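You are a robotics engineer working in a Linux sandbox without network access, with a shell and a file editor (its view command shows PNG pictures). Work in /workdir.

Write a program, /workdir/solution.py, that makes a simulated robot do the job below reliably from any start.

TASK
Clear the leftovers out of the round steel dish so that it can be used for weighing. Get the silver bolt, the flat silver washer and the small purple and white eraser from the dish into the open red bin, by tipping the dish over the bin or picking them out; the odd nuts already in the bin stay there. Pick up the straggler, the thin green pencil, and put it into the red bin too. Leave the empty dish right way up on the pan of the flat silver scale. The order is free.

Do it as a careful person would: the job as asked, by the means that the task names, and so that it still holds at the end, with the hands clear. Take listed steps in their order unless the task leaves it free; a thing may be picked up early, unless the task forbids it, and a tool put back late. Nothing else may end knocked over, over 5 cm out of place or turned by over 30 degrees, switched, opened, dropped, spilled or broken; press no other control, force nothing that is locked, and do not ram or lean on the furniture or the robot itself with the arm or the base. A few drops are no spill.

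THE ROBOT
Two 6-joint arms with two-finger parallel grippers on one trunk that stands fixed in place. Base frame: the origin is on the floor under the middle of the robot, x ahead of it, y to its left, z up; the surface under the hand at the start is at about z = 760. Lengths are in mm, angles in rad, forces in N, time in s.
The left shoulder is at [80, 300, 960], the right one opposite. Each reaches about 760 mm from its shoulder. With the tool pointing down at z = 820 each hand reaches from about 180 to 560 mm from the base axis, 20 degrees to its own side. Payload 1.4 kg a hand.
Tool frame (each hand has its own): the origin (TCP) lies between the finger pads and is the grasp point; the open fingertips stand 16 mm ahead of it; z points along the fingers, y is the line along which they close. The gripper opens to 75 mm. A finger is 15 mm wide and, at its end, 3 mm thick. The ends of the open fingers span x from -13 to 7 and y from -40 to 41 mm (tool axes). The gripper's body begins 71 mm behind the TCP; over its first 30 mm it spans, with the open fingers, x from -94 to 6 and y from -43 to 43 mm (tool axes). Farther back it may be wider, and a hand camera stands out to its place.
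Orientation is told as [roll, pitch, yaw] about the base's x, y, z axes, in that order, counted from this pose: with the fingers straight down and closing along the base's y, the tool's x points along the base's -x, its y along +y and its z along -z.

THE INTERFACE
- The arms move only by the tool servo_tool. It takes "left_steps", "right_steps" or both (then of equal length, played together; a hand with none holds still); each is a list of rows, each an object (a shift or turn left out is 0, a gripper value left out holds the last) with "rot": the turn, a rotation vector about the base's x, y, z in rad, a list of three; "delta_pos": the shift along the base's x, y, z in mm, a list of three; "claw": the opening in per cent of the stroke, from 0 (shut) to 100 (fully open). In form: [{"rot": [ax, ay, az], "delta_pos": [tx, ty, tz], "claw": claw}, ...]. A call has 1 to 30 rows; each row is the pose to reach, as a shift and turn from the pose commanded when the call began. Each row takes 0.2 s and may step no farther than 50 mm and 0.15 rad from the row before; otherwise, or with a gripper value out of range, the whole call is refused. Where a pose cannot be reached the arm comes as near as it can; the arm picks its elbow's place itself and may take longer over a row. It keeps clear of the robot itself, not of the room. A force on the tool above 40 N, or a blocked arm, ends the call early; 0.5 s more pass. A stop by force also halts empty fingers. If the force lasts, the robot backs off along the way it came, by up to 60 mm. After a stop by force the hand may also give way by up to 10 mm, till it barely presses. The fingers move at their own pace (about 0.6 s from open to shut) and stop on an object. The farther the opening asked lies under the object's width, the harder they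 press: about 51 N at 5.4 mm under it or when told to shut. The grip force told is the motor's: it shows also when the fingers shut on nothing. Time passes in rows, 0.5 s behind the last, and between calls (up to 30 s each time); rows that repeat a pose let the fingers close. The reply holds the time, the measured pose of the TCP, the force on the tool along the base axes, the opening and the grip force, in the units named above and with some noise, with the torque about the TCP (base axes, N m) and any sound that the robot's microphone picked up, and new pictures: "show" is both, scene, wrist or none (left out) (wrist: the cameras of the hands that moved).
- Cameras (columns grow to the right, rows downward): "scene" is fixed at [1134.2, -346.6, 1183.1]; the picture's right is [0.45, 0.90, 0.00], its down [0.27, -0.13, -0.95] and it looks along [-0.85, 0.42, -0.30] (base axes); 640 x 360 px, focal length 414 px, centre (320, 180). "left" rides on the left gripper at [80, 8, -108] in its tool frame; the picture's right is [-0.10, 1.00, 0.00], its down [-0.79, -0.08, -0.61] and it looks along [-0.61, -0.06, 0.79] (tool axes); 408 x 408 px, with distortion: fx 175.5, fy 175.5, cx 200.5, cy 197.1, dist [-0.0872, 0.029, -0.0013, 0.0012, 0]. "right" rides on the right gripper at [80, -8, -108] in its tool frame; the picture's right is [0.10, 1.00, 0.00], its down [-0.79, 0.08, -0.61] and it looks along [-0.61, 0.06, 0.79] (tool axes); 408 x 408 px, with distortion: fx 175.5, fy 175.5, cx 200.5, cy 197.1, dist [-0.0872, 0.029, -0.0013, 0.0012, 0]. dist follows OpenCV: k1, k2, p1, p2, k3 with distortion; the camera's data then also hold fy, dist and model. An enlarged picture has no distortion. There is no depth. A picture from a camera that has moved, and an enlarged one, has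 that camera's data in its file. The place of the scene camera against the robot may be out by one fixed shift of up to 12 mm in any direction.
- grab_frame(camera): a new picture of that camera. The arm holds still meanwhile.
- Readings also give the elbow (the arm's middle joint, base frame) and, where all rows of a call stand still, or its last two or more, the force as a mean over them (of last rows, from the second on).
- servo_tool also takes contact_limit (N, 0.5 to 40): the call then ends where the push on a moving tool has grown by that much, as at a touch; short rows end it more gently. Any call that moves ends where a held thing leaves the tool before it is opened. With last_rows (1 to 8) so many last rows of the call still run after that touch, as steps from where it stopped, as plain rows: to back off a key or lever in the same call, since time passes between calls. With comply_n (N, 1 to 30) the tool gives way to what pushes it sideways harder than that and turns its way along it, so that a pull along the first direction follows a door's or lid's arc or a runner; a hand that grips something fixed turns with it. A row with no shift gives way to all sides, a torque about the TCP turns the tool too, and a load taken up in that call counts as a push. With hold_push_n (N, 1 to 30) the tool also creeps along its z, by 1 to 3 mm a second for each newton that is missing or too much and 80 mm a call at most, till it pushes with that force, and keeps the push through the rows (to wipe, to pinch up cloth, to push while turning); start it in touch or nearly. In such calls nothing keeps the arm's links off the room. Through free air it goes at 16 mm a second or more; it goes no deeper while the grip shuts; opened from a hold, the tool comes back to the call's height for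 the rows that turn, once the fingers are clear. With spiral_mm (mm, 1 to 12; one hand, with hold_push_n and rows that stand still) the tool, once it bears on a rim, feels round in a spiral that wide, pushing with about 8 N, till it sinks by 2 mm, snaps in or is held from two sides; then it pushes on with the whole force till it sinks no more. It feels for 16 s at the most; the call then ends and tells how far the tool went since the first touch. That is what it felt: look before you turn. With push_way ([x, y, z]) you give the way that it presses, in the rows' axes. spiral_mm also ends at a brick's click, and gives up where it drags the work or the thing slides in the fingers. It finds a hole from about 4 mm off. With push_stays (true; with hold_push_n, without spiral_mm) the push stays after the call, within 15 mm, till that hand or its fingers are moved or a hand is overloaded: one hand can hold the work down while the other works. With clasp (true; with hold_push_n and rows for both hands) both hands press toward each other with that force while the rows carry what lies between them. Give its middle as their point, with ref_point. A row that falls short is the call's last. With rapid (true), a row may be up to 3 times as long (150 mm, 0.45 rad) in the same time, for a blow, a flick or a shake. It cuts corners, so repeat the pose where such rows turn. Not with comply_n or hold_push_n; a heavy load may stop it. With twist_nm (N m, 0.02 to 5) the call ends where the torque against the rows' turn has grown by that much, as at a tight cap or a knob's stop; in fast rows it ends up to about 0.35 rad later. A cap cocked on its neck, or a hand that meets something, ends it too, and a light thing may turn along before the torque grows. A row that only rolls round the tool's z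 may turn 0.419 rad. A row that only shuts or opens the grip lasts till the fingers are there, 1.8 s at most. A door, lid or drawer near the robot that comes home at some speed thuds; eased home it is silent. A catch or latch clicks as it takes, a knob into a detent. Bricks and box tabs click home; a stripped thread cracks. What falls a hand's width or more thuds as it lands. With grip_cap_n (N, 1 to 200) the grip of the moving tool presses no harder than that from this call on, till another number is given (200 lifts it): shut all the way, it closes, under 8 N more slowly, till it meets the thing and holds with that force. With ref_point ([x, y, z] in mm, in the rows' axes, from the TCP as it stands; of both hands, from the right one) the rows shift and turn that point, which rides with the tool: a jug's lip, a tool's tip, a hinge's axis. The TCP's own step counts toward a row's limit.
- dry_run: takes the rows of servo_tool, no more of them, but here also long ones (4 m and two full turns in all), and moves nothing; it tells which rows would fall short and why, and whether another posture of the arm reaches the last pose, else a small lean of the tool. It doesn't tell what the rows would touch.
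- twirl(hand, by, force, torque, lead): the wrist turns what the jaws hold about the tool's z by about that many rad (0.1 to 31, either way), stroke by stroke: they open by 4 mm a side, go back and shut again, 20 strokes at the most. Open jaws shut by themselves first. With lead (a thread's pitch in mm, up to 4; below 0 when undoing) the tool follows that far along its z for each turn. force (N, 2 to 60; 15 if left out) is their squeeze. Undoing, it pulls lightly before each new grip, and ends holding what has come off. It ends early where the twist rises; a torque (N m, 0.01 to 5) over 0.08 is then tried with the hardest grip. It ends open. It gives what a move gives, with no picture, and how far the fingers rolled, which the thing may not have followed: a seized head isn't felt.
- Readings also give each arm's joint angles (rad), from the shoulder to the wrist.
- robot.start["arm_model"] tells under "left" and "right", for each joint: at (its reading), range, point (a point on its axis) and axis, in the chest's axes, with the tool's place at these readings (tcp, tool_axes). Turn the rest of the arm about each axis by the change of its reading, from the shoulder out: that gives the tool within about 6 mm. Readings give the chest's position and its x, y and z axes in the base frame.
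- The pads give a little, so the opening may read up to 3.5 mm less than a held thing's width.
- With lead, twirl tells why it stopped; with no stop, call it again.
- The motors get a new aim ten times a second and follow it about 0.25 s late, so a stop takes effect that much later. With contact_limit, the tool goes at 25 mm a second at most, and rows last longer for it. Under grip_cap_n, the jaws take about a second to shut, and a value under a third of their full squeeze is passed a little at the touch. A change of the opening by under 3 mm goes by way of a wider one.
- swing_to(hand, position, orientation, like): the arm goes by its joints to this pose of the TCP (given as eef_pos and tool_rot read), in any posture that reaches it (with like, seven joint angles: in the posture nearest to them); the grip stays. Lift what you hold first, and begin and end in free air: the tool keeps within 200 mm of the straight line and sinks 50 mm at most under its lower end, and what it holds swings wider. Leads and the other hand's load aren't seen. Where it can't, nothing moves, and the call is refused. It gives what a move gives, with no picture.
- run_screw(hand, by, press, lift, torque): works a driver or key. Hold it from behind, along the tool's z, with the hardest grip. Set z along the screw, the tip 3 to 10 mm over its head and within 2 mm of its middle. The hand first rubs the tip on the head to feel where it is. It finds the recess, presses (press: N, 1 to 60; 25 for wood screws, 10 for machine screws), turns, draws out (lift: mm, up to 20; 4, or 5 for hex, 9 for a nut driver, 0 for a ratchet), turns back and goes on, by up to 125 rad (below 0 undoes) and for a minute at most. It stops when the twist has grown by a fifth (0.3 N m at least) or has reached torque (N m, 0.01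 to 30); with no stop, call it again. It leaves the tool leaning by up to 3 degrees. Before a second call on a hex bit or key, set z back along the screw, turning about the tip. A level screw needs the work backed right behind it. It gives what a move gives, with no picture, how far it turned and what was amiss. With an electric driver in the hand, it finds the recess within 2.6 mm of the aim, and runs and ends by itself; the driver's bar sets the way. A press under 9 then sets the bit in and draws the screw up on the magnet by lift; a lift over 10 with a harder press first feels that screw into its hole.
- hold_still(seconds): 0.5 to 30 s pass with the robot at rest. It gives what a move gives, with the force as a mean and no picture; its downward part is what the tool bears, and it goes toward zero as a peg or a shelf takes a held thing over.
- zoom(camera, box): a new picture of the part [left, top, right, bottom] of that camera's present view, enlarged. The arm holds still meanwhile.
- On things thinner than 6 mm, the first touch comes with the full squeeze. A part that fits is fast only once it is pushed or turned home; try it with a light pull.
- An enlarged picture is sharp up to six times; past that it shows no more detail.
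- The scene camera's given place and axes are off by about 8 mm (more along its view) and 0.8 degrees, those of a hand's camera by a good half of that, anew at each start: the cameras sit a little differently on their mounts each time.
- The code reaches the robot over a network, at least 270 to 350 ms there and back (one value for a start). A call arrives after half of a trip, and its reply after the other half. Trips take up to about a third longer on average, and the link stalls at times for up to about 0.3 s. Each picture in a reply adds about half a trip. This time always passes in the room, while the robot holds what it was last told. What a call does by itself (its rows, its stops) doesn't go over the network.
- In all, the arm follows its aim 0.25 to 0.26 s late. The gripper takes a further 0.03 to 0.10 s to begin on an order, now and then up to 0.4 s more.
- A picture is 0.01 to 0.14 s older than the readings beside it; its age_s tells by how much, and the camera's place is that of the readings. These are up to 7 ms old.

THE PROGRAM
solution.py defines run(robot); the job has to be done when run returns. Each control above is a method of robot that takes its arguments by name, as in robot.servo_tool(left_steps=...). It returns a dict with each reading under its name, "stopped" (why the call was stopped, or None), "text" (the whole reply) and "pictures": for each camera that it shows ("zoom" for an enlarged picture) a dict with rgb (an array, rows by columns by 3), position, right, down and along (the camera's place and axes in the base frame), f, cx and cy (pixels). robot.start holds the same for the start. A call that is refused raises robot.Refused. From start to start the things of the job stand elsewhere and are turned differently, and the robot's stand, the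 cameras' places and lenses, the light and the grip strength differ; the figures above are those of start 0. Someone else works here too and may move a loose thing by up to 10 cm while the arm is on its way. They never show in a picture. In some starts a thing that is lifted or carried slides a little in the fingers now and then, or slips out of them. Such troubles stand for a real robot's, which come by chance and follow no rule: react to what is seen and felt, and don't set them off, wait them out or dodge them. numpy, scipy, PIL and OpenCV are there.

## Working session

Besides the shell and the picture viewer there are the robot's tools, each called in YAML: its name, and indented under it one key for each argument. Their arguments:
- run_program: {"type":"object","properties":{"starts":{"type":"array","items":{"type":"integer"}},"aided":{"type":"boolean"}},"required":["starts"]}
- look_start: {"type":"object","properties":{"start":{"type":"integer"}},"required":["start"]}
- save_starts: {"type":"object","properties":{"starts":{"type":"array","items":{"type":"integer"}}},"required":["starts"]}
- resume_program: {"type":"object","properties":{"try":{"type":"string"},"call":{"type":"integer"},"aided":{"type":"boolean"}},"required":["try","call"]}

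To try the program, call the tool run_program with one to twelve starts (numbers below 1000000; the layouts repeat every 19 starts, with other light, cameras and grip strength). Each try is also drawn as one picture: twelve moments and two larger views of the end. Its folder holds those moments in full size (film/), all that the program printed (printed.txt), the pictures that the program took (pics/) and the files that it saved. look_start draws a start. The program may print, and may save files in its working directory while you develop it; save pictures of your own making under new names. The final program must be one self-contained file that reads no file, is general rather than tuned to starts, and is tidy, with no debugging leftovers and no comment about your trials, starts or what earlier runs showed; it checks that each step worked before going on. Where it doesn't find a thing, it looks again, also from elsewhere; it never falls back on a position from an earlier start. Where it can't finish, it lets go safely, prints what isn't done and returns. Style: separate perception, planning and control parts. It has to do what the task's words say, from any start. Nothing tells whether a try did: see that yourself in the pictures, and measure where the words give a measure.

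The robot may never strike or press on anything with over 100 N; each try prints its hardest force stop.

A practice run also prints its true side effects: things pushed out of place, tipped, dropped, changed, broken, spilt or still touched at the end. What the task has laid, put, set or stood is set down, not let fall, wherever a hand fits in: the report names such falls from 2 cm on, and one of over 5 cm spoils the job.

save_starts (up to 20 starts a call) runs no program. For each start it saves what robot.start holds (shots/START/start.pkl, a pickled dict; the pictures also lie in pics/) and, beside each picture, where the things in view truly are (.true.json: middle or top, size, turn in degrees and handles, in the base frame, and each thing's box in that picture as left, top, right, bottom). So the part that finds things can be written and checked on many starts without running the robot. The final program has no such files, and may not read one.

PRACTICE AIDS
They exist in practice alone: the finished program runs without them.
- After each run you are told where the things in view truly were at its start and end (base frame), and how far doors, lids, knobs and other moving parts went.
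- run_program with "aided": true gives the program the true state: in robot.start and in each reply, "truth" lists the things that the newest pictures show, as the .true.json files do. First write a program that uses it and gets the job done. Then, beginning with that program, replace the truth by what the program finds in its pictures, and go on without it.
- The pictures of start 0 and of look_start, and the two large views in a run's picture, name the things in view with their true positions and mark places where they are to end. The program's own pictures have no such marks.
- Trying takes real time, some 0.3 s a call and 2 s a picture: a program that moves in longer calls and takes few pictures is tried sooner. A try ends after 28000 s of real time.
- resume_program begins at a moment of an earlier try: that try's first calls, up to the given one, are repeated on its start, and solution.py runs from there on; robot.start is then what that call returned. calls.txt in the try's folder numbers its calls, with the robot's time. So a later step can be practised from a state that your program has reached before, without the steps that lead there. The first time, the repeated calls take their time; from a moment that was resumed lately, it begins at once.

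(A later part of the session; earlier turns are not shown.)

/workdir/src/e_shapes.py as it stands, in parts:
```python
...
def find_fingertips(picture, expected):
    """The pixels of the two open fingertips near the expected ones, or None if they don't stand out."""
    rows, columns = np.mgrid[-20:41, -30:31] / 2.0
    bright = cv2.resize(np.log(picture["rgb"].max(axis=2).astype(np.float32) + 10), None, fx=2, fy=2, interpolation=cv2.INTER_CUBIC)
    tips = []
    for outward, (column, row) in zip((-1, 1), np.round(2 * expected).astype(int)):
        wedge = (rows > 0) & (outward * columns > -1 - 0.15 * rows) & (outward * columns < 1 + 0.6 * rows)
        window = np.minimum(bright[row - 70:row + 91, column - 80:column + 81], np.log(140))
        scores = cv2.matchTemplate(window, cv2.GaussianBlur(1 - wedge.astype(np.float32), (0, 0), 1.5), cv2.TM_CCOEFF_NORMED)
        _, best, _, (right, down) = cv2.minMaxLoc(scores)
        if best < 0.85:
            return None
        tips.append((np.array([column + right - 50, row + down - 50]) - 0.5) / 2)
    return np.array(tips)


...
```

```bash
cd /workdir && cat src/p_plan.py && cat lib.py tr.py dev.py ex.py vv.py t2.py
```

```text
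# ======================================================================================
# Planning
# ======================================================================================

class Obstacles:
    """The known solids of the room, and how far balls stay from them."""

    FAR = 60.0

    def __init__(self, things, other_arm=None):
        self.boxes = [(np.eye(4), (-45, -385, 850), (135, 385, 925)), (np.eye(4), (-60, -60, 0), (60, 60, 1600))]
        self.dish = things.get("dish")
        self.other_arm = other_arm
        if things.get("bin") is not None:
            x, y, z = BIN_SIZE / (2, 2, 1)
            self.boxes += [(things["bin"], low, high) for low, high in (
                ((-x, -y, 0), (BIN_WALL - x, y, z)), ((x - BIN_WALL, -y, 0), (x, y, z)),
                ((-x, y - BIN_WALL, 0), (x, y, z)), ((-x, y - 14, z - 28), (x, y, z)),
                ((-x, -y, 0), (x, BIN_WALL - y, BIN_FRONT)))]
        if things.get("scale") is not None:
            x, y, z = SCALE_SIZE / (2, 2, 1)
            self.boxes.append((things["scale"], (-x, -y, 0), (x, y, z)))

    def distance(self, centres, radii):
        """The least gap for each set of balls; centres is sets x balls x 3."""
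        out = np.full(centres.shape[:-1], self.FAR)
        radii = np.broadcast_to(radii, out.shape)
        for frame, low, high in self.boxes:
            near = centres[..., 2] - radii < frame[2, 3] + high[2] + self.FAR
            local = (centres[near] - frame[:3, 3]) @ frame[:3, :3]
            beyond = np.maximum(np.subtract(low, local), local - high)
            away = np.linalg.norm(np.maximum(beyond, 0), axis=-1) + np.minimum(beyond.max(axis=-1), 0)
            out[near] = np.minimum(out[near], away - radii[near])
        if self.dish is not None:
            local = (centres - self.dish[:3, 3]) @ self.dish[:3, :3]
            wall = DISH_RADIUS - np.clip(DISH_HEIGHT - local[..., 2], 0, 30) * np.tan(DISH_FLARE)
            beyond = np.stack([np.hypot(local[..., 0], local[..., 1]) - wall, local[..., 2] - DISH_HEIGHT], axis=-1)
            away = np.linalg.norm(np.maximum(beyond, 0), axis=-1) + np.minimum(beyond.max(axis=-1), 0)
            out = np.minimum(out, away - radii)
        if self.other_arm is not None:
            for *centre, radius in self.other_arm:
                out = np.minimum(out, np.linalg.norm(centres - centre, axis=-1) - radius - radii)
        return out.min(axis=-1)


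class Planner:
    """Finds grasps, pours, places and ways for one arm among given obstacles."""

    LEAST_SLACK = 0.08
    DISH_OPENING, PENCIL_OPENING = 26.0, 28.0
    RIM_HOLD = np.array([69.0, 0.0, 38.0])
    POUR_TILTS = np.radians([30, 55, 75, 95, 110, 122])
    LIP_HEIGHTS = np.arange(70.0, 231.0, 16.0)

    def __init__(self, arm, things, other_arm=None):
        self.arm, self.things, self.other_arm = arm, things, other_arm

    def obstacles(self, *without):
        return Obstacles({name: frame for name, frame in self.things.items() if name not in without}, self.other_arm)

    def link_balls(self, q):
        """The centres and radii of balls that fill the links from the elbow to the wrist."""
        _, elbow, first, wrist = self.arm.joints(q)
        motor = wrist + 68 * np.cross(unit(wrist - first), heading(q[..., 0] + np.pi / 2))
        centres = [elbow + share * (first - elbow) for share in (0, 0.3, 0.55, 0.8, 1)] + [wrist, motor]
        return np.stack(centres, axis=-2), np.array([50, 32, 32, 35, 46, 38, 38.0])

    def room(self, tools, obstacles, opening, load=None, floor=None):
        """The slack of the joints and the gap to the obstacles for each tool pose.

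        load is balls in the tool frame, one set for all poses or one for each. With floor, the
        fingers and the load have to stay over that height too. The gap is -99 out of reach.
        """
        shape = tools.shape[:-2]
        tools = tools.reshape(-1, 4, 4)
        q = self.arm.inverse(tools)
        slack, gaps = self.arm.slack(q), np.full(len(tools), -99.0)
        reachable = np.flatnonzero(slack > 0)
        fingers = finger_balls(opening)
        if load is not None and load.ndim > 2:
            load = np.broadcast_to(load, shape + load.shape[-2:]).reshape(len(tools), -1, 4)
        for start in range(0, len(reachable), 1000):
            some = reachable[start:start + 1000]
            groups = [(*self.link_balls(q[some]), TABLE), (apply(tools[some], PALM_BALLS[:, :3]), PALM_BALLS[:, 3], TABLE),
                      (apply(tools[some], fingers[:, :3]), fingers[:, 3], floor)]
            if load is not None:
                held = load[some] if load.ndim > 2 else load
                groups.append((apply(tools[some], held[..., :3]), held[..., 3], floor))
            least = np.full(len(some), np.inf)
            for centres, radii, lowest in groups:
                least = np.minimum(least, obstacles.distance(centres, radii))
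                if lowest is not None:
                    least = np.minimum(least, (centres[..., 2] - radii).min(axis=-1) - lowest)
            gaps[some] = least
        return slack.reshape(shape), gaps.reshape(shape)

    def merit(self, slack, gaps, enough_gap, least_gap):
        """0 for ample room, lower for less, and minus infinity for too little."""
        value = -3.0 * np.maximum(0.3 - slack, 0) - 1.5 * np.maximum(1 - gaps / enough_gap, 0)
        return np.where((slack >= self.LEAST_SLACK) & (gaps >= least_gap), value, -np.inf)

    # ---- ways through free air ----

    def joint_way(self, points):
        """Tool poses along straight lines in joint space through the given angles."""
        q = [points[0][None]]
        for a, b in zip(points[:-1], points[1:]):
            fine = self.arm.forward(np.linspace(a, b, 9))
            travel = np.linalg.norm(np.diff(fine[:, :3, 3], axis=0), axis=1).max() * 8
            spin = np.linalg.norm(turn_vector(fine[1:, :3, :3] @ np.swapaxes(fine[:-1, :3, :3], 1, 2)), axis=1).max() * 8
            q.append(np.linspace(a, b, int(max(travel / 30, spin / 0.11)) + 2)[1:])
        return self.arm.forward(np.vstack(q))

    def way(self, start, goal, opening, load=None, without=(), upright=None, margin=25.0):
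        """Tool poses from start to goal that keep clear; upright is a tool-frame axis to keep up."""
        obstacles = self.obstacles(*without)
        first, last = self.arm.inverse(start), self.arm.inverse(goal)
        ends = np.array([start, goal])
        end_slack, end_gaps = self.room(ends, obstacles, opening, load, TABLE)
        random = np.random.default_rng(0)
        best, best_lack = None, np.inf
        for attempt in range(120):
            vias = []
            if attempt:
                lift, spread = 0.06 * (1 + (attempt - 1) % 8), 0.02 * ((attempt - 1) // 8)
                for share in (0.08, 0.92):
                    via = first + share * (last - first) + lift * np.array([0, -0.8, -0.5, 0.9, 0, 0])
                    via += spread * random.normal(size=6)
                    via[2] = max(via[2], 0.45)
                    vias.append(np.clip(via, self.arm.limits[:, 0] + 0.12, self.arm.limits[:, 1] - 0.12))
            tools = self.joint_way([first, *vias, last])
            slack, gaps = self.room(tools, obstacles, opening, load, TABLE)
            from_ends = np.linalg.norm(tools[:, None, :3, 3] - ends[:, :3, 3], axis=-1)
            wanted = np.minimum(margin, (end_gaps - 2 + 0.25 * from_ends).min(axis=1))
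            lack = max(0.0, (wanted - gaps).max()) + 500 * max(0.0, min(end_slack.min(), 0.05) - slack.min() - 0.01)
            if upright is not None:
                lean = np.arccos(np.clip((tools[:, :3, :3] @ upright)[:, 2], -1, 1))
                lack += 100 * max(0.0, lean.max() - max(np.radians(40), lean[0], lean[-1]) - 0.02)
            if lack < best_lack:
                best, best_lack = tools[1:], lack
            if lack == 0:
                break
        return best if best_lack < margin - 8 else None

    # ---- the dish ----

    def rim_grip(self, outward, lean):
        """The tool pose in the frame of a dish that is pinched at its rim on that frame's x."""
        normal = np.array([np.cos(DISH_FLARE), 0, -np.sin(DISH_FLARE)])
        down = np.array([-np.sin(DISH_FLARE), 0, -np.cos(DISH_FLARE)])
        y = outward * normal
        axes = np.column_stack([np.cross(y, down), y, down]) @ turn((0, -lean, 0))
        return pose(self.RIM_HOLD + down * FINGERTIP - axes[:, 2] * FINGERTIP, axes)

    def dish_grasps(self, centre, contents=()):
        """(merit, tool pose, grip) for the ways to pinch the rim of a dish that stands at centre."""
        around, outward, lean = grid(np.radians(np.arange(0, 360, 15)), (-1, 1), np.radians([20, 35, 48]))
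        grips = np.array([self.rim_grip(*choice) for choice in zip(outward, lean)])
        tools = pose(centre, about(UP, around)) @ grips
        obstacles = self.obstacles("dish")
        stages = np.stack([tools, hover_over(tools, 55), shifted(tools, UP * 70)])
        slack, gaps = self.room(stages, obstacles, self.DISH_OPENING)
        merit = self.merit(slack.min(axis=0), gaps.min(axis=0), 25, 7) - 0.3 * np.abs(lean - np.radians(20))
        for point in contents:
            apart = np.linalg.norm(tools[:, :2, 3] - point[:2], axis=1)
            merit -= 0.5 * np.clip((45 - apart) / 20, 0, 1)
        return [(merit[i], tools[i], grips[i]) for i in np.argsort(-merit) if np.isfinite(merit[i])]

    def dish_place(self, grip, spot, *without):
        """(merit, tool pose) for standing the held dish at spot, turned as suits the arm best."""
        tools = pose(spot, about(UP, np.radians(np.arange(0, 360, 7.5)))) @ grip
        stages = np.stack([tools, shifted(tools, UP * 45), hover_over(tools, 45)])
        slack, gaps = self.room(stages, self.obstacles("dish", *without), self.DISH_OPENING)
        merit = self.merit(slack.min(axis=0), gaps.min(axis=0), 25, 8)
        best = np.argmax(merit)
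        return merit[best], tools[best]

    def pour(self, grip):
        """(merit, tool poses) for tipping the held dish with its lowest lip over the bin's middle."""
        options = [self.pour_over_lip(grip, lip_at) for lip_at in np.radians(np.arange(70, 291, 20))]
        return max(options, key=lambda option: option[0])

    def pour_over_lip(self, grip, lip_at):
        """The best pour over one point of the rim; at each tilt the dish may swivel, rise or sink."""
        bin_frame, obstacles = self.things["bin"], self.obstacles("dish")
        toward, height = grid(np.radians(np.arange(0, 360, 12)), self.LIP_HEIGHTS)
        aim = apply(bin_frame, (0, 12, 0) - heading(toward) * (14, 25, 0) + UP * height[:, None])
        tilted = about(UP, toward + yaw_of(bin_frame)) @ about((0, 1, 0), self.POUR_TILTS)[:, None] @ about(UP, -lip_at)
        tools = pose(aim - tilted @ (DISH_RADIUS * heading(lip_at) + UP * DISH_HEIGHT), tilted) @ grip
        q = self.arm.inverse(tools)
        if not (self.arm.slack(q) >= self.LEAST_SLACK).any(axis=1).all():
            return -np.inf, None
        load = moved_balls(inverse(grip), DISH_BALLS)
        spilling = (self.POUR_TILTS > np.radians(70))[:, None]
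        merit = (self.merit(*self.room(tools, obstacles, 3.0, load), 28, 18)
                 + spilling * 0.1 * np.sin(toward) - np.where(spilling, 0.012, 0.002) * (height - self.LIP_HEIGHTS[0]))
        total, choices = merit[0], []
        for stage in range(1, len(merit)):
            step = np.abs(q[stage][:, None] - q[stage - 1][None]).max(axis=-1)
            swivel = np.abs(wrap(toward[:, None] - toward[None]))
            reach = total[None] - 4 * np.maximum(step - 0.45, 0) - 0.6 * swivel ** 2 - 0.003 * np.abs(height[:, None] - height[None])
            reach[step > 0.9] = -np.inf
            choices.append(reach.argmax(axis=1))
            total = reach.max(axis=1) + merit[stage]
        if not np.isfinite(total.max()):
            return -np.inf, None
        picks = [total.argmax()]
        for choice in choices[::-1]:
            picks.insert(0, choice[picks[0]])
        keys = tools[np.arange(len(picks)), picks]
        path = np.vstack([keys[:1]] + [blend(a, b, 15, 0.07) for a, b in zip(keys[:-1], keys[1:])])
        slack, gaps = self.room(path, obstacles, 3.0, load)
        if slack.min() < 0.05 or gaps.min() < 13:
            return -np.inf, None
        return total.max() / 4 - 0.2 * abs(np.sin(lip_at)), path

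    # ---- the pencil ----

    def pencil_grasps(self, pencil):
        """(merit, tool pose, grip) for the ways to pinch a pencil that lies on a level surface."""
        along, flip, lean, side = grid((-30, -15, 0, 15, 30), (0, np.pi), np.radians([-20, -10, 0, 10, 20, 30, 40]),
                                       np.radians([-12, 0, 12]))
        axes = about(UP, flip) @ about((1, 0, 0), side) @ about((0, 1, 0), -lean) @ TOOL_DOWN
        grips = pose(along[:, None] * (1.0, 0, 0) - axes[:, :, 2] * FINGERTIP + UP * 1.0, axes)
        tools = pencil @ grips
        stages = np.stack([tools, hover_over(tools, 55), shifted(tools, UP * 70)])
        slack, gaps = self.room(stages, self.obstacles(), self.PENCIL_OPENING)
        merit = (self.merit(slack.min(axis=0), gaps.min(axis=0), 16, 4) - 0.004 * np.abs(along)
                 - 0.3 * np.abs(lean - 0.1) - 2.0 * np.abs(side))
        return [(merit[i], tools[i], grips[i]) for i in np.argsort(-merit) if np.isfinite(merit[i])]

    def pencil_into_bin(self, grip):
        """(merit, tool pose low in the bin, tool pose over the bin) for the held pencil."""
        x, y, end, skew, dip, roll = grid((-16, 0, 16), (-10, 0, 8), (-np.pi / 2, np.pi / 2), np.radians([-12, 0, 12]),
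                                          np.radians([-12, 0, 12]), np.radians([-24, -12, 0, 12, 24]))
        axes = about(UP, end + skew) @ about((0, 1, 0), dip) @ about((1, 0, 0), roll)
        height = 6 + np.abs(np.sin(dip)) * PENCIL_LENGTH / 2
        tools = self.things["bin"] @ pose(np.column_stack([x, y, height]), axes) @ grip
        load, obstacles = moved_balls(inverse(grip), PENCIL_BALLS), self.obstacles()
        slack, gaps = self.room(tools, obstacles, 22.0, load)
        merit = self.merit(slack, gaps, 20, 5) - 2.0 * np.abs(dip) - 0.3 * np.abs(roll)
        best = (-np.inf, None, None)
        for i in np.argsort(-merit)[:12]:
            if merit[i] <= best[0]:
                break
            inward = unit((self.arm.base - tools[i, :3, 3]) * (1, 1, 0))
            for tilt in (0.0, 0.12, 0.24, 0.36):
                over = shifted(tools[i], UP * (BIN_SIZE[2] + 22))
                over[:3, :3] = turn(np.cross(UP, inward) * tilt) @ over[:3, :3]
                slack, gaps = self.room(blend(over, tools[i], 15), obstacles, 22.0, load)
                value = merit[i] + 0.5 * self.merit(slack.min(), gaps.min(), 20, 4) - 0.2 * tilt
                if value > best[0]:
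                    best = (value, tools[i], over)
        return best


def hover_over(tool, distance):
    """The tool pose drawn back by that far, halfway between straight up and along the fingers."""
    return shifted(tool, distance * unit(UP - tool[..., :3, 2]))
import glob
for _f in sorted(glob.glob('/workdir/src/[a-y]_*.py')):
    exec(compile(open(_f).read(), _f, 'exec'))
import json,pickle,sys,glob
def truth(i):
    d={}
    out=[]
    for c in ('scene','left','right'):
        for t in json.load(open(f'shots/{i}/pics/000_{c}.true.json'))['things']:
            k=(t['name'],tuple(t.get('centre',t.get('top'))))
            if k not in d: d[k]=t
    return list(d.values())
def start(i): return pickle.load(open(f'shots/{i}/start.pkl','rb'))
if __name__=='__main__':
  for i in map(int,sys.argv[1:]):
    s=start(i)
    print('==',i,s['left_eef_pos'],s['right_eef_pos'],s['chest position'],s['pictures']['scene']['position'],s['pictures']['scene']['f'])
    for t in truth(i):
        if t['name'] in('park button','console power switch','kitchen scale tare button'): continue
        print('  ',t['name'],[int(x) for x in t.get('centre',t.get('top'))],[int(x) for x in t.get('size',[])],t.get('yaw'),t.get('tilt') or '',t.get('foot_top_z',''))
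import pickle, os, sys, numpy as np
class Rec:
    """records every reply (dev only)"""
    def __init__(s,robot):
        s._r=robot; s.start=robot.start; s.Refused=robot.Refused; s.log=[('start',{},robot.start)]
    def __getattr__(s,n):
        f=getattr(s._r,n)
        def call(**k):
            r=f(**k); s.log.append((n,k,r)); return r
        return call
    def save(s): pickle.dump(s.log,open('log.pkl','wb'))
import sys; sys.path.insert(0,'/workdir')
from lib import *
from dev import Rec
np.set_printoptions(precision=2,suppress=True,linewidth=200)
def rp(r,h): return pose(r[h+'_eef_pos'],Rotation.from_euler('xyz',r[h+'_tool_rot']).as_matrix()@TOOL_DOWN)
def P(p,rpy): return pose(p,Rotation.from_euler('xyz',np.radians(rpy)).as_matrix()@TOOL_DOWN)
class X:
    def __init__(s,robot):
        s.r=robot; s.last=robot.start; s.cmd={h:rp(robot.start,h) for h in HANDS}
        s.arm={h:Arm(robot.start['arm_model'][h],np.array(robot.start['chest position'])) for h in HANDS}
        s.T={t['name']:t for t in robot.start.get('truth',[])}
    def path(s,h,poses,claw=None,hold=2,tag='',**k):
        poses=list(poses)+[poses[-1]]*hold
        sl=s.arm[h].slack(s.arm[h].inverse(np.array(poses))).min()
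        for i in range(0,len(poses),30):
            c=s.cmd[h]; part=poses[i:i+30]
            rows=[dict(delta_pos=list(p[:3,3]-c[:3,3]),rot=list(turn_vector(p[:3,:3]@c[:3,:3].T))) for p in part]
            if claw is not None:
                for r in rows:r['claw']=claw
            kk=dict(k)
            if i+30<len(poses): kk.pop('show',None)
            r=s.r.servo_tool(**{h+'_steps':rows},**kk); s.last=r; s.cmd[h]=part[-1]
            m=rp(r,h)
            for t in r.get('truth',[]): s.T[t['name']]=t
            print(tag,h,m[:3,3],'err',m[:3,3]-part[-1][:3,3],np.degrees(turn_vector(m[:3,:3]@part[-1][:3,:3].T)),'F',r[h+'_force'],'w',r[h+'_grip_width'],r[h+'_grasp_force'],'slack %.2f'%sl,r['stopped'],r['time'])
            extra=[l for l in r['text'].split('\n') if not l.startswith(('left','right','time','chest'))]
            if extra: print('    TEXT',extra)
            if r['stopped'] or gap(m,part[-1])[0]>25:
                s.cmd[h]=m; break
        return r
    def line(s,h,T,step=25,astep=0.09,**k): return s.path(h,blend(s.cmd[h],T,step,astep),**k)
    def joint(s,h,T,step=25,astep=.09,**k):
        a=s.arm[h]; q0=a.inverse(s.cmd[h]); q1=a.inverse(T); n=1
        while True:
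            ps=a.forward(q0+(q1-q0)*np.linspace(0,1,n+1)[:,None])
            g=np.array([gap(x,y) for x,y in zip(ps[:-1],ps[1:])])
            if g[:,0].max()<step and g[:,1].max()<astep: break
            n+=1
        return s.path(h,ps[1:],**k)
    def zoom_at(s,cam,pic,pt,mm):
        d=np.array(pt)-pic['position']; z=d@pic['along']; u=pic['cx']+pic['f']*(d@pic['right'])/z; v=pic['cy']+pic['f']*(d@pic['down'])/z
        H,W=pic['rgb'].shape[:2]; hh=mm*pic['f']/z; hw=hh*W/H
        u=np.clip(u,hw,W-hw); v=np.clip(v,hh,H-hh)
        return s.r.zoom(camera=cam,box=[int(max(0,u-hw)),int(max(0,v-hh)),int(min(W,u+hw)),int(min(H,v+hh))])
import cv2,numpy as np,pickle,sys
def sheet(ims,cols,name,size=None):
    size=size or (ims[0].shape[1],ims[0].shape[0])
    ims=[cv2.resize(i,size,interpolation=cv2.INTER_AREA) for i in ims]
    while len(ims)%cols: ims.append(ims[0]*0)
    cv2.imwrite(name,np.vstack([np.hstack(ims[j:j+cols]) for j in range(0,len(ims),cols)])[:,:,::-1])
def L(d): return pickle.load(open(f'/workdir/runs/{d}/log.pkl','rb'))
from lib import *
from tr import *
import time
np.set_printoptions(precision=2,suppress=True,linewidth=200)
NAMES={'dish':'steel parts dish','bin':'parts bin','scale':'kitchen scale','pencil':'pencil'}
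def things(i):
    T={t['name']:t for t in truth(i)}
    return {k:flat_pose(*T[n]['centre'][:2],760,np.radians(T[n]['yaw'])) for k,n in NAMES.items()},T
if __name__=='__main__':
  for i in range(19):
    s=start(i); th,T=things(i); arms={h:Arm(s['arm_model'][h],np.array(s['chest position'])) for h in HANDS}
    P=Planner(arms['left'],th); t0=time.time()
    G=P.dish_grasps(th['dish'][:3,3],[np.array(T['eraser']['centre'])]); pan=apply(th['scale'],SCALE_PAN[None])[0]
    res={}
    for m,tool,g in G:
        k=g.tobytes()
        if k not in res: res[k]=(m,tool,g,P.pour(g),P.dish_place(g,pan))
    print('==',i,'%.1fs'%(time.time()-t0))
    for m,tool,g,(pm,path),(sm,st) in res.values():
        lip=None if path is None else apply(path[-1]@inverse(g),ring(74,42,36))[:,2].min()
        print('  out %+d lean %2.0f'%(np.sign(g[0,1]),np.degrees(np.arcsin(abs(g[1,2])))),'g %.2f az %4.0f'%(m,np.degrees(yaw_of(tool@inverse(g)))),'pour %.2f'%pm,lip and int(lip),'scale %.2f'%sm,end=' |')
    t0=time.time(); G=P.pencil_grasps(th['pencil']); best=(-np.inf,)
    for m,tool,g in G[:25]:
        if m<best[0]: break
        b=P.pencil_into_bin(g)
        if m+b[0]>best[0]: best=(m+b[0],m,b[0])
    print('\n  pencil',len(G),np.array(best),'%.1fs'%(time.time()-t0))
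```

```bash
cd /workdir && cat t8.py t9.py t4.py t5.py solution.py; ls runs runs/005_start0 runs/004_start1; cat runs/005_start0/printed.txt | head -80
```

```text
from t5 import *
E=[]
for i in range(19):
    s=start(i)
    for h in HANDS:
        e=mount_error(s['pictures'][h],rp(s,h))
        if e is not None: E.append(e)
print(len(E),np.mean(E,0),np.std(E,0))
for i in (1,5,12):
    l=L(f'004_start{i}')
    for h in HANDS:
        E=[mount_error(r['pictures'][h],rp(r,h)) for n,k,r in l if h in r['pictures'] and r[h+'_grip_width']>70]
        G=[e for e in E if e is not None]; print(i,h,len(E),len(G),np.median(G,0),np.std(G,0))
from t5 import *
import time,sys
def robot_balls(r,arms,own=None):
    B=[]
    for h in HANDS:
        tool=rp(r,h); q=arms[h].from_readings(r[h+'_joint angles'])
        B.append(moved_balls(tool,np.vstack([finger_balls(r[h+'_grip_width']),PALM_BALLS[:-8] if h==own else PALM_BALLS])))
        if h!=own:
            c,rad=Planner(arms[h],{}).link_balls(q); B.append(np.column_stack([c,rad]))
    return np.vstack(B)
def report(v,th,tag):
    o=tag
    for n,sh in SHAPES.items():
        t0=time.time(); f=sh.find(v,760,(-50,-450),(750,700))
        if f is None: o+=' | %-33s'%(n[:3]+' -'); continue
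        d=f.frame[:3,3]-th[n][:3,3]; dy=0 if n=='dish' else np.degrees(wrap(yaw_of(f.frame)-yaw_of(th[n])))
        bad=np.hypot(*d[:2])>35 or abs(dy)>15
        o+=' | %s%s %4.0f %4.0f %3.0f %4.0f w%.2f s%.1f %.1f'%(n[0],'!' if bad else ' ',*d,dy,f.weight,f.seen,time.time()-t0)
    print(o)
if __name__=='__main__':
  for i in range(19):
    s=start(i); th,T=things(i); arms={h:Arm(s['arm_model'][h],np.array(s['chest position'])) for h in HANDS}
    p=s['pictures']['scene']; report(View(p,Camera.of(p),robot_balls(s,arms)),th,'%2d'%i)
from t2 import *
from vv import *
def rrect(w,l,r,z,n=8):
    P=[]
    for k,(sx,sy) in enumerate(((1,1),(-1,1),(-1,-1),(1,-1))):
        P.append(np.array([sx*(w/2-r),sy*(l/2-r),z])+r*heading(k*np.pi/2+np.linspace(0,np.pi/2,n)))
    P=np.vstack(P); return np.vstack([P,P[:1]])
def dense(P,step=4):
    return np.vstack([np.linspace(a,b,int(np.linalg.norm(b-a)/step)+2)[:-1] for a,b in zip(P[:-1],P[1:])])
def draw(im,cam,th,k=1):
    x,y,z=BIN_SIZE/(2,2,1)
    L={'dish':[ring(74,42,90),ring(61,13,50)],'scale':[dense(rrect(170,220,18,18))],'pencil':[dense(np.array([[-86,0,4],[86,0,4.]]))],
       'bin':[dense(np.array(p,float)) for p in ([(-x,-y,0),(-x,-y,z),(-x,y,z),(x,y,z),(x,-y,z),(x,-y,0),(x,y,0),(-x,y,0),(-x,-y,0),(x,-y,0)],[(-x,-y,62),(x,-y,62)])]}
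    for n,f in th.items():
        if f is None or n not in L: continue
        for P in L[n]:
            for u in cam.project(apply(f,P)): cv2.circle(im,tuple(np.round((u+.5)*k-.5).astype(int).tolist()),0 if k<2 else 1,(0,255,255),-1)
    return im
if __name__=='__main__':
    ims=[]
    for i in (1,12):
        th,T=things(i); l=L(f'004_start{i}')
        ps=[p for n,k,r in l for c,p in r['pictures'].items() if c in HANDS and n!='start']
        for j in (1,2,3,4,7,9): ims.append(draw(ps[j]['rgb'].copy(),Camera.of(ps[j]),th)[:300])
    sheet(ims,4,'v/a.png')
from t4 import *
def rp(r,h): return pose(r[h+'_eef_pos'],Rotation.from_euler('xyz',r[h+'_tool_rot']).as_matrix()@TOOL_DOWN)
def camfit(view,th,pivot):
    c0=view.camera; x=np.zeros(6)
    for reach in (12,12,8,8,5,5,3,3,2):
        view.camera=c0.at(nudged(c0.frame,x,pivot))
        M=[(apply(th[n],s.outline.points[w]),p,nn,c) for n,s in SHAPES.items() for w,p,nn,c in [s.match(view,th[n],reach)]]
        X,p,nn,c=[np.concatenate(a) for a in zip(*M)]
        f=lambda x: np.concatenate([c*np.sum((c0.at(nudged(c0.frame,x,pivot)).project(X)-p)*nn,1),x/np.array([.1,.1,.1,15,15,15])])
        x=least_squares(f,x,loss='cauchy',f_scale=max(.7,reach/4),x_scale=[.01]*3+[1]*3).x
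    e=np.abs(f(x)[:-6])/np.maximum(c,1e-3)
    return x,np.sum((e<1.2)&(c>.4)),len(e)
if __name__=='__main__':
  ims=[]
  for i in (1,5,12):
    th,T=things(i); l=L(f'004_start{i}'); print(i)
    for n,k,r in l:
      for c,p in r['pictures'].items():
        if c in HANDS:
            tool=rp(r,c); hb=moved_balls(tool,np.vstack([finger_balls(r[c+'_grip_width']),PALM_BALLS[:-8]]))
            v=View(p,Camera.of(p),hb); x,a,b=camfit(v,th,tool[:3,3])
            print(c[0],np.array(r[c+'_joint angles'])[[0,1,3,4,5,6]],'rot(tool)',np.degrees(tool[:3,:3].T@x[:3]).round(1),'shift(tool)',(tool[:3,:3].T@x[3:]).round(0),a,b)
            if i==1: ims.append(draw((p['rgb']*(.5+.5*v.free[...,None])).astype('uint8'),v.camera,th)[:300])
  sheet(ims[:12],4,'v/a.png')
import sys; sys.path.insert(0,'/workdir')
from ex import *
NAMES={'dish':'steel parts dish','bin':'parts bin','scale':'kitchen scale','pencil':'pencil'}
def run(robot):
    robot=Rec(robot); sys.stdout=open('out.txt','w')
    try: go(robot)
    finally: robot.save(); sys.stdout.flush()
def go(robot):
    x=X(robot); T=x.T
    th={k:flat_pose(*T[n]['centre'][:2],760,np.radians(T[n]['yaw'])) for k,n in NAMES.items()}
    h='left'; P_=Planner(x.arm[h],th)
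    x.joint('right',P([230,-500,950],[0,0,-45]))
    G=P_.dish_grasps(th['dish'][:3,3],[np.array(T['eraser']['centre'])]); pan=apply(th['scale'],SCALE_PAN[None])[0]
    res={}
    for m,tool,g in G:
        k=g.tobytes()
        if k not in res: res[k]=(m,tool,g,P_.pour(g),P_.dish_place(g,pan))
    m,tool,g,(pm,path),(sm,st)=max(res.values(),key=lambda r:r[0]+r[3][0]+max(r[4][0],-2))
    print('grip',g,m,pm,sm)
    def show(r):
        print('      ',[(t['name'][:6],t['centre'],t.get('tilt')) for t in r['truth'] if t['name'] in('bolt','washer','eraser','steel parts dish')])
    hov=hover_over(tool,55)
    x.path(h,P_.way(x.cmd[h],hov,75),claw=35,show='both')
    x.line(h,tool,step=12,show='wrist',tag='down')
    e=tool[:3,3]-rp(x.last,h)[:3,3]
    x.line(h,shifted(tool,e),tag='fix')
    r=x.path(h,[x.cmd[h]]*4,claw=0,show='both',tag='shut'); show(r)
    r=x.line(h,shifted(tool,UP*70),step=12,show='both',tag='lift'); show(r)
    load=moved_balls(inverse(g),DISH_BALLS)
    r=x.path(h,P_.way(x.cmd[h],path[0],3,load,('dish',),inverse(g)[:3,2]),show='both',tag='carry'); show(r)
    tilt=np.degrees(np.arccos((path@inverse(g))[:,2,2])); last=0
    for a in (60,75,85,95,102,109,116,122):
        j=np.searchsorted(tilt,a-1)+1
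        if j>last:
            r=x.path(h,path[last:j],hold=4,show='both',tag='tilt%.0f'%tilt[j-1]); show(r); last=j
    r=x.path(h,path[::-1],tag='back')
    if np.isfinite(sm):
        r=x.path(h,P_.way(x.cmd[h],shifted(st,UP*45),3,load,('dish',),inverse(g)[:3,2]),show='both',tag='toscale'); show(r)
        for dz in (20,10,0,-10,-20):
            r=x.line(h,shifted(st,UP*dz),step=8,show='both',tag='dn%d'%dz); show(r)
        r=x.path(h,[shifted(st,UP*-5)]*4,claw=35,tag='open')
        r=x.line(h,hover_over(st,60),show='both'); show(r)
runs:
002_start7
003_start0
004_start1
004_start12
004_start5
005_start0

runs/004_start1:
calls.txt
film
film.png
log.pkl
pics
printed.txt
solution.py

runs/005_start0:
calls.txt
film
film.png
log.pkl
out.txt
pics
printed.txt
solution.py
```

View /workdir/start0/pics/000_scene.png

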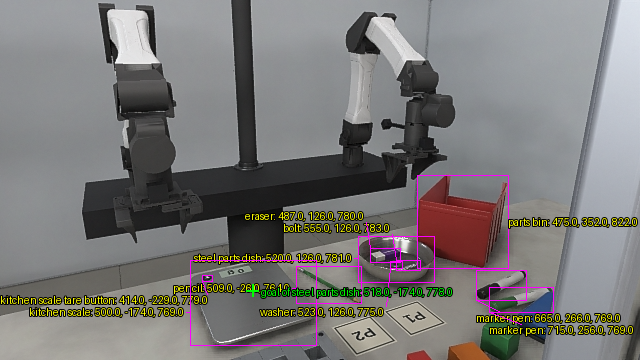

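View /workdir/start0/pics/000_left.png

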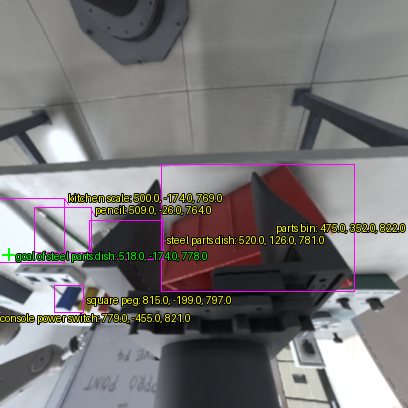

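```bash
cd /workdir && sed -i 's/window = np.minimum(bright\[row - 70:row + 91, column - 80:column + 81\], np.log(140))/window = np.minimum(bright[row - 70:row + 91, column - 80:column + 81], np.float32(np.log(140)))/' src/e_shapes.py && python t8.py; cat runs/005_start0/out.txt | cut -c1-220 | head -70
```

```text
27 [-6.42  0.61  2.79] [3.97 3.18 5.41]
1 left 9 3 [-6.1  -5.92  9.57] [0.25 0.08 0.47]
1 right 6 6 [-10.24   1.4    8.65] [0.5  0.3  0.57]
5 left 9 3 [-2.46  2.97 -3.95] [0.24 0.23 0.34]
5 right 5 3 [-10.84  -1.52   8.35] [0.22 0.41 0.82]
12 left 9 3 [-5.24 -3.99 -5.28] [0.35 0.13 0.88]
12 right 6 5 [-8.11  1.8   2.83] [0.3  0.29 0.46]
 right [ 232.4 -500.4  948. ] err [ 2.4 -0.4 -2. ] [-0.08 -0.24  0.02] F [2.6, -2.1, 1.7] w 75.0 0.1 slack 0.33 None 3.7
grip [[-0.23  0.95 -0.21 67.36]
 [ 0.67  0.   -0.74 11.89]
 [-0.71 -0.31 -0.64 32.97]
 [ 0.    0.    0.    1.  ]] -0.1466076571675237 -0.9344680873194202 -0.6647474409429901
 left [444.3 154.3 847.1] err [0.76 0.6  4.39] [-0.24 -0.11 -0.26] F [0.1, 1.5, 1.8] w 26.2 0.0 slack 0.61 None 9.5
down left [463.1 164.9 798.4] err [-0.86 -0.33  5.43] [ 0.1  -0.59  0.26] F [-1.9, -0.1, 2.4] w 26.2 0.2 slack 0.76 None 12.1
fix left [464.8 165.1 793.7] err [-0.02 -0.45  6.17] [ 0.   -0.8   0.24] F [-2.2, 1.0, 2.4] w 26.2 0.2 slack 0.78 None 13.8
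shut left [467.2 165.3 793.7] err [ 2.38 -0.25  6.17] [-0.13 -1.1   0.49] F [-2.2, 1.6, 1.1] w 4.6 50.5 slack 0.78 None 16.1
       [('bolt', [541.0, 85.0, 787.0], 4), ('eraser', [486.0, 121.0, 780.0], 4), ('washer', [513.0, 104.0, 778.0], 4), ('steel ', [519.0, 118.0, 784.0], 4)]
lift left [443.4 175.8 837. ] err [-20.56  10.57 -25.97] [ 3.24  6.   -0.53] F [-0.5, 0.3, -6.7] w 4.6 51.0 slack 0.78 None 19.1
       [('bolt', [513.0, 95.0, 813.0], 6), ('eraser', [458.0, 133.0, 816.0], 6), ('washer', [484.0, 115.0, 809.0], 6), ('steel ', [492.0, 129.0, 815.0], 6)]
carry left [ 476.3  480.8 1006.8] err [13.66 -9.53 19.48] [-5.57  1.84  1.83] F [0.8, -0.2, -1.5] w 4.7 50.3 slack 0.36 None 25.5
       [('bolt', [447.0, 379.0, 954.0], 15), ('eraser', [455.0, 406.0, 962.0], 22), ('washer', [460.0, 387.0, 949.0], 22), ('steel ', [461.0, 424.0, 970.0], 22)]
tilt59 left [ 495.4  438.8 1004. ] err [  0.53  -4.5  -15.52] [-3.38  2.1  -1.52] F [5.3, 1.5, -2.4] w 4.7 51.0 slack 0.74 None 29.4
       [('bolt', [440.0, 388.0, 909.0], 46), ('eraser', [456.0, 402.0, 922.0], 51), ('washer', [450.0, 392.0, 902.0], 52), ('steel ', [465.0, 415.0, 943.0], 52)]
tilt75 left [ 498.8  402.8 1011.9] err [  2.16  -6.79 -13.33] [-4.13  2.3  -2.19] F [3.9, -0.1, -1.0] w 4.7 50.5 slack 0.81 None 32.3
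       [('bolt', [442.0, 379.0, 905.0], 62), ('eraser', [471.0, 384.0, 916.0], 67), ('washer', [453.0, 384.0, 899.0], 66), ('steel ', [468.0, 396.0, 945.0], 66)]
tilt85 left [ 503.3  376.4 1012.5] err [  4.03  -6.37 -16.39] [-4.23  3.09 -2.37] F [5.4, -0.5, -2.1] w 4.7 51.0 slack 0.83 None 34.9
       [('bolt', [446.0, 377.0, 902.0], 72), ('eraser', [475.0, 377.0, 914.0], 76), ('washer', [458.0, 382.0, 897.0], 76), ('steel ', [473.0, 384.0, 945.0], 76)]
tilt95 left [ 508.2  350.4 1014.5] err [  6.31  -5.55 -18.05] [-4.14  3.65 -2.89] F [4.3, -0.6, -2.6] w 4.7 50.9 slack 0.71 None 37.5
    TEXT ['heard: thud']
       [('bolt', [455.0, 376.0, 905.0], 82), ('eraser', [514.0, 313.0, 775.0], 90), ('washer', [467.0, 380.0, 901.0], 85), ('steel ', [481.0, 373.0, 948.0], 86)]
tilt102 left [ 505.8  333.6 1017.7] err [ 6.7  -4.69 -4.09] [-4.11  1.99 -3.21] F [-0.1, 0.7, -0.4] w 4.7 51.0 slack 0.57 None 39.9
    TEXT ['heard: thud, thud']
       [('bolt', [496.0, 264.0, 769.0], 172), ('eraser', [524.0, 332.0, 775.0], 90), ('washer', [452.0, 308.0, 765.0], 180), ('steel ', [482.0, 365.0, 954.0], 94)]
tilt110 left [ 504.4  317.6 1005.6] err [ 8.1  -3.03 -5.43] [-3.88  2.21 -3.59] F [-0.5, 0.1, -1.2] w 4.7 50.3 slack 0.44 None 42.3
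       [('bolt', [496.0, 264.0, 769.0], 172), ('eraser', [524.0, 332.0, 775.0], 90), ('washer', [452.0, 308.0, 765.0], 180), ('steel ', [483.0, 358.0, 945.0], 101)]
tilt118 left [ 502.2  300.  1000.3] err [ 8.7  -2.98 -3.42] [-3.32  1.74 -3.8 ] F [0.0, -0.1, -0.8] w 4.7 50.8 slack 0.32 None 44.7
       [('bolt', [496.0, 264.0, 769.0], 172), ('eraser', [524.0, 332.0, 775.0], 90), ('washer', [452.0, 308.0, 765.0], 180), ('steel ', [484.0, 350.0, 946.0], 110)]
tilt122 left [501.8 291.9 997.1] err [ 9.69 -2.25 -2.96] [-3.15  2.09 -3.68] F [-0.2, -1.0, -0.4] w 4.7 51.0 slack 0.27 None 46.9
       [('bolt', [496.0, 264.0, 769.0], 172), ('eraser', [524.0, 332.0, 775.0], 90), ('washer', [452.0, 308.0, 765.0], 180), ('steel ', [484.0, 345.0, 947.0], 114)]
back left [463.3 490.4 986.1] err [ 0.66  0.07 -1.22] [-0.58 -0.38 -0.72] F [0.6, 0.4, -1.2] w 4.7 50.7 slack 0.27 None 53.7
toscale left [ 554.8 -104.8  843.1] err [ -2.43  13.16 -12.87] [1.76 0.6  0.87] F [-5.9, 4.4, -3.0] w 4.3 50.7 slack 0.33 None 60.2
       [('bolt', [496.0, 264.0, 769.0], 172), ('washer', [452.0, 308.0, 765.0], 180), ('steel ', [509.0, -158.0, 825.0], 9)]
dn20 left [ 558.5 -107.7  824. ] err [ 1.27 10.26 -6.97] [ 1.15 -0.25  0.89] F [0.0, 0.6, -1.2] w 4.3 50.6 slack 0.35 None 62.6
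       [('bolt', [496.0, 264.0, 769.0], 172), ('washer', [452.0, 308.0, 765.0], 180), ('steel ', [513.0, -161.0, 806.0], 10)]
dn10 left [ 560.4 -109.9  823.1] err [3.17 8.06 2.13] [ 0.28 -0.72  0.5 ] F [-1.8, 1.6, 1.1] w 4.3 51.0 slack 0.39 None 64.7
       [('bolt', [496.0, 264.0, 769.0], 172), ('washer', [452.0, 308.0, 765.0], 180), ('steel ', [514.0, -164.0, 806.0], 10)]
dn0 left [ 561.3 -112.3  821.6] err [ 4.07  5.66 10.63] [-0.72 -0.67  0.37] F [-2.3, 1.8, 2.4] w 4.3 50.7 slack 0.40 None 66.7
       [('bolt', [496.0, 264.0, 769.0], 172), ('washer', [452.0, 308.0, 765.0], 180), ('steel ', [516.0, -165.0, 807.0], 11)]
dn-10 left [ 562.3 -113.4  819.8] err [ 5.07  4.56 18.83] [-1.81 -0.73 -0.1 ] F [-1.0, 2.0, 4.8] w 4.4 51.4 slack 0.41 None 68.7
       [('bolt', [496.0, 264.0, 769.0], 172), ('washer', [452.0, 308.0, 765.0], 180), ('steel ', [516.0, -166.0, 806.0], 11)]
dn-20 left [ 563.7 -115.6  817.8] err [ 6.47  2.36 26.83] [-2.73 -1.07 -0.05] F [-1.4, 2.4, 5.7] w 4.4 51.3 slack 0.41 None 70.6
       [('bolt', [496.0, 264.0, 769.0], 172), ('washer', [452.0, 308.0, 765.0], 180), ('steel ', [516.0, -167.0, 805.0], 9)]
open left [ 562.5 -123.4  800.2] err [ 5.27 -5.44 -5.77] [-0.87 -1.62  0.48] F [-6.2, 4.6, 2.0] w 26.6 0.0 slack 0.41 None 73.1
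 left [545.1 -99.7 839.9] err [  0.45  -4.02 -25.34] [ 0.55 -0.53  0.66] F [4.8, -3.0, -1.1] w 26.4 0.2 slack 0.47 None 75.0
       [('bolt', [496.0, 264.0, 769.0], 172), ('washer', [452.0, 308.0, 765.0], 180), ('steel ', [519.0, -170.0, 799.0], 0)]
```

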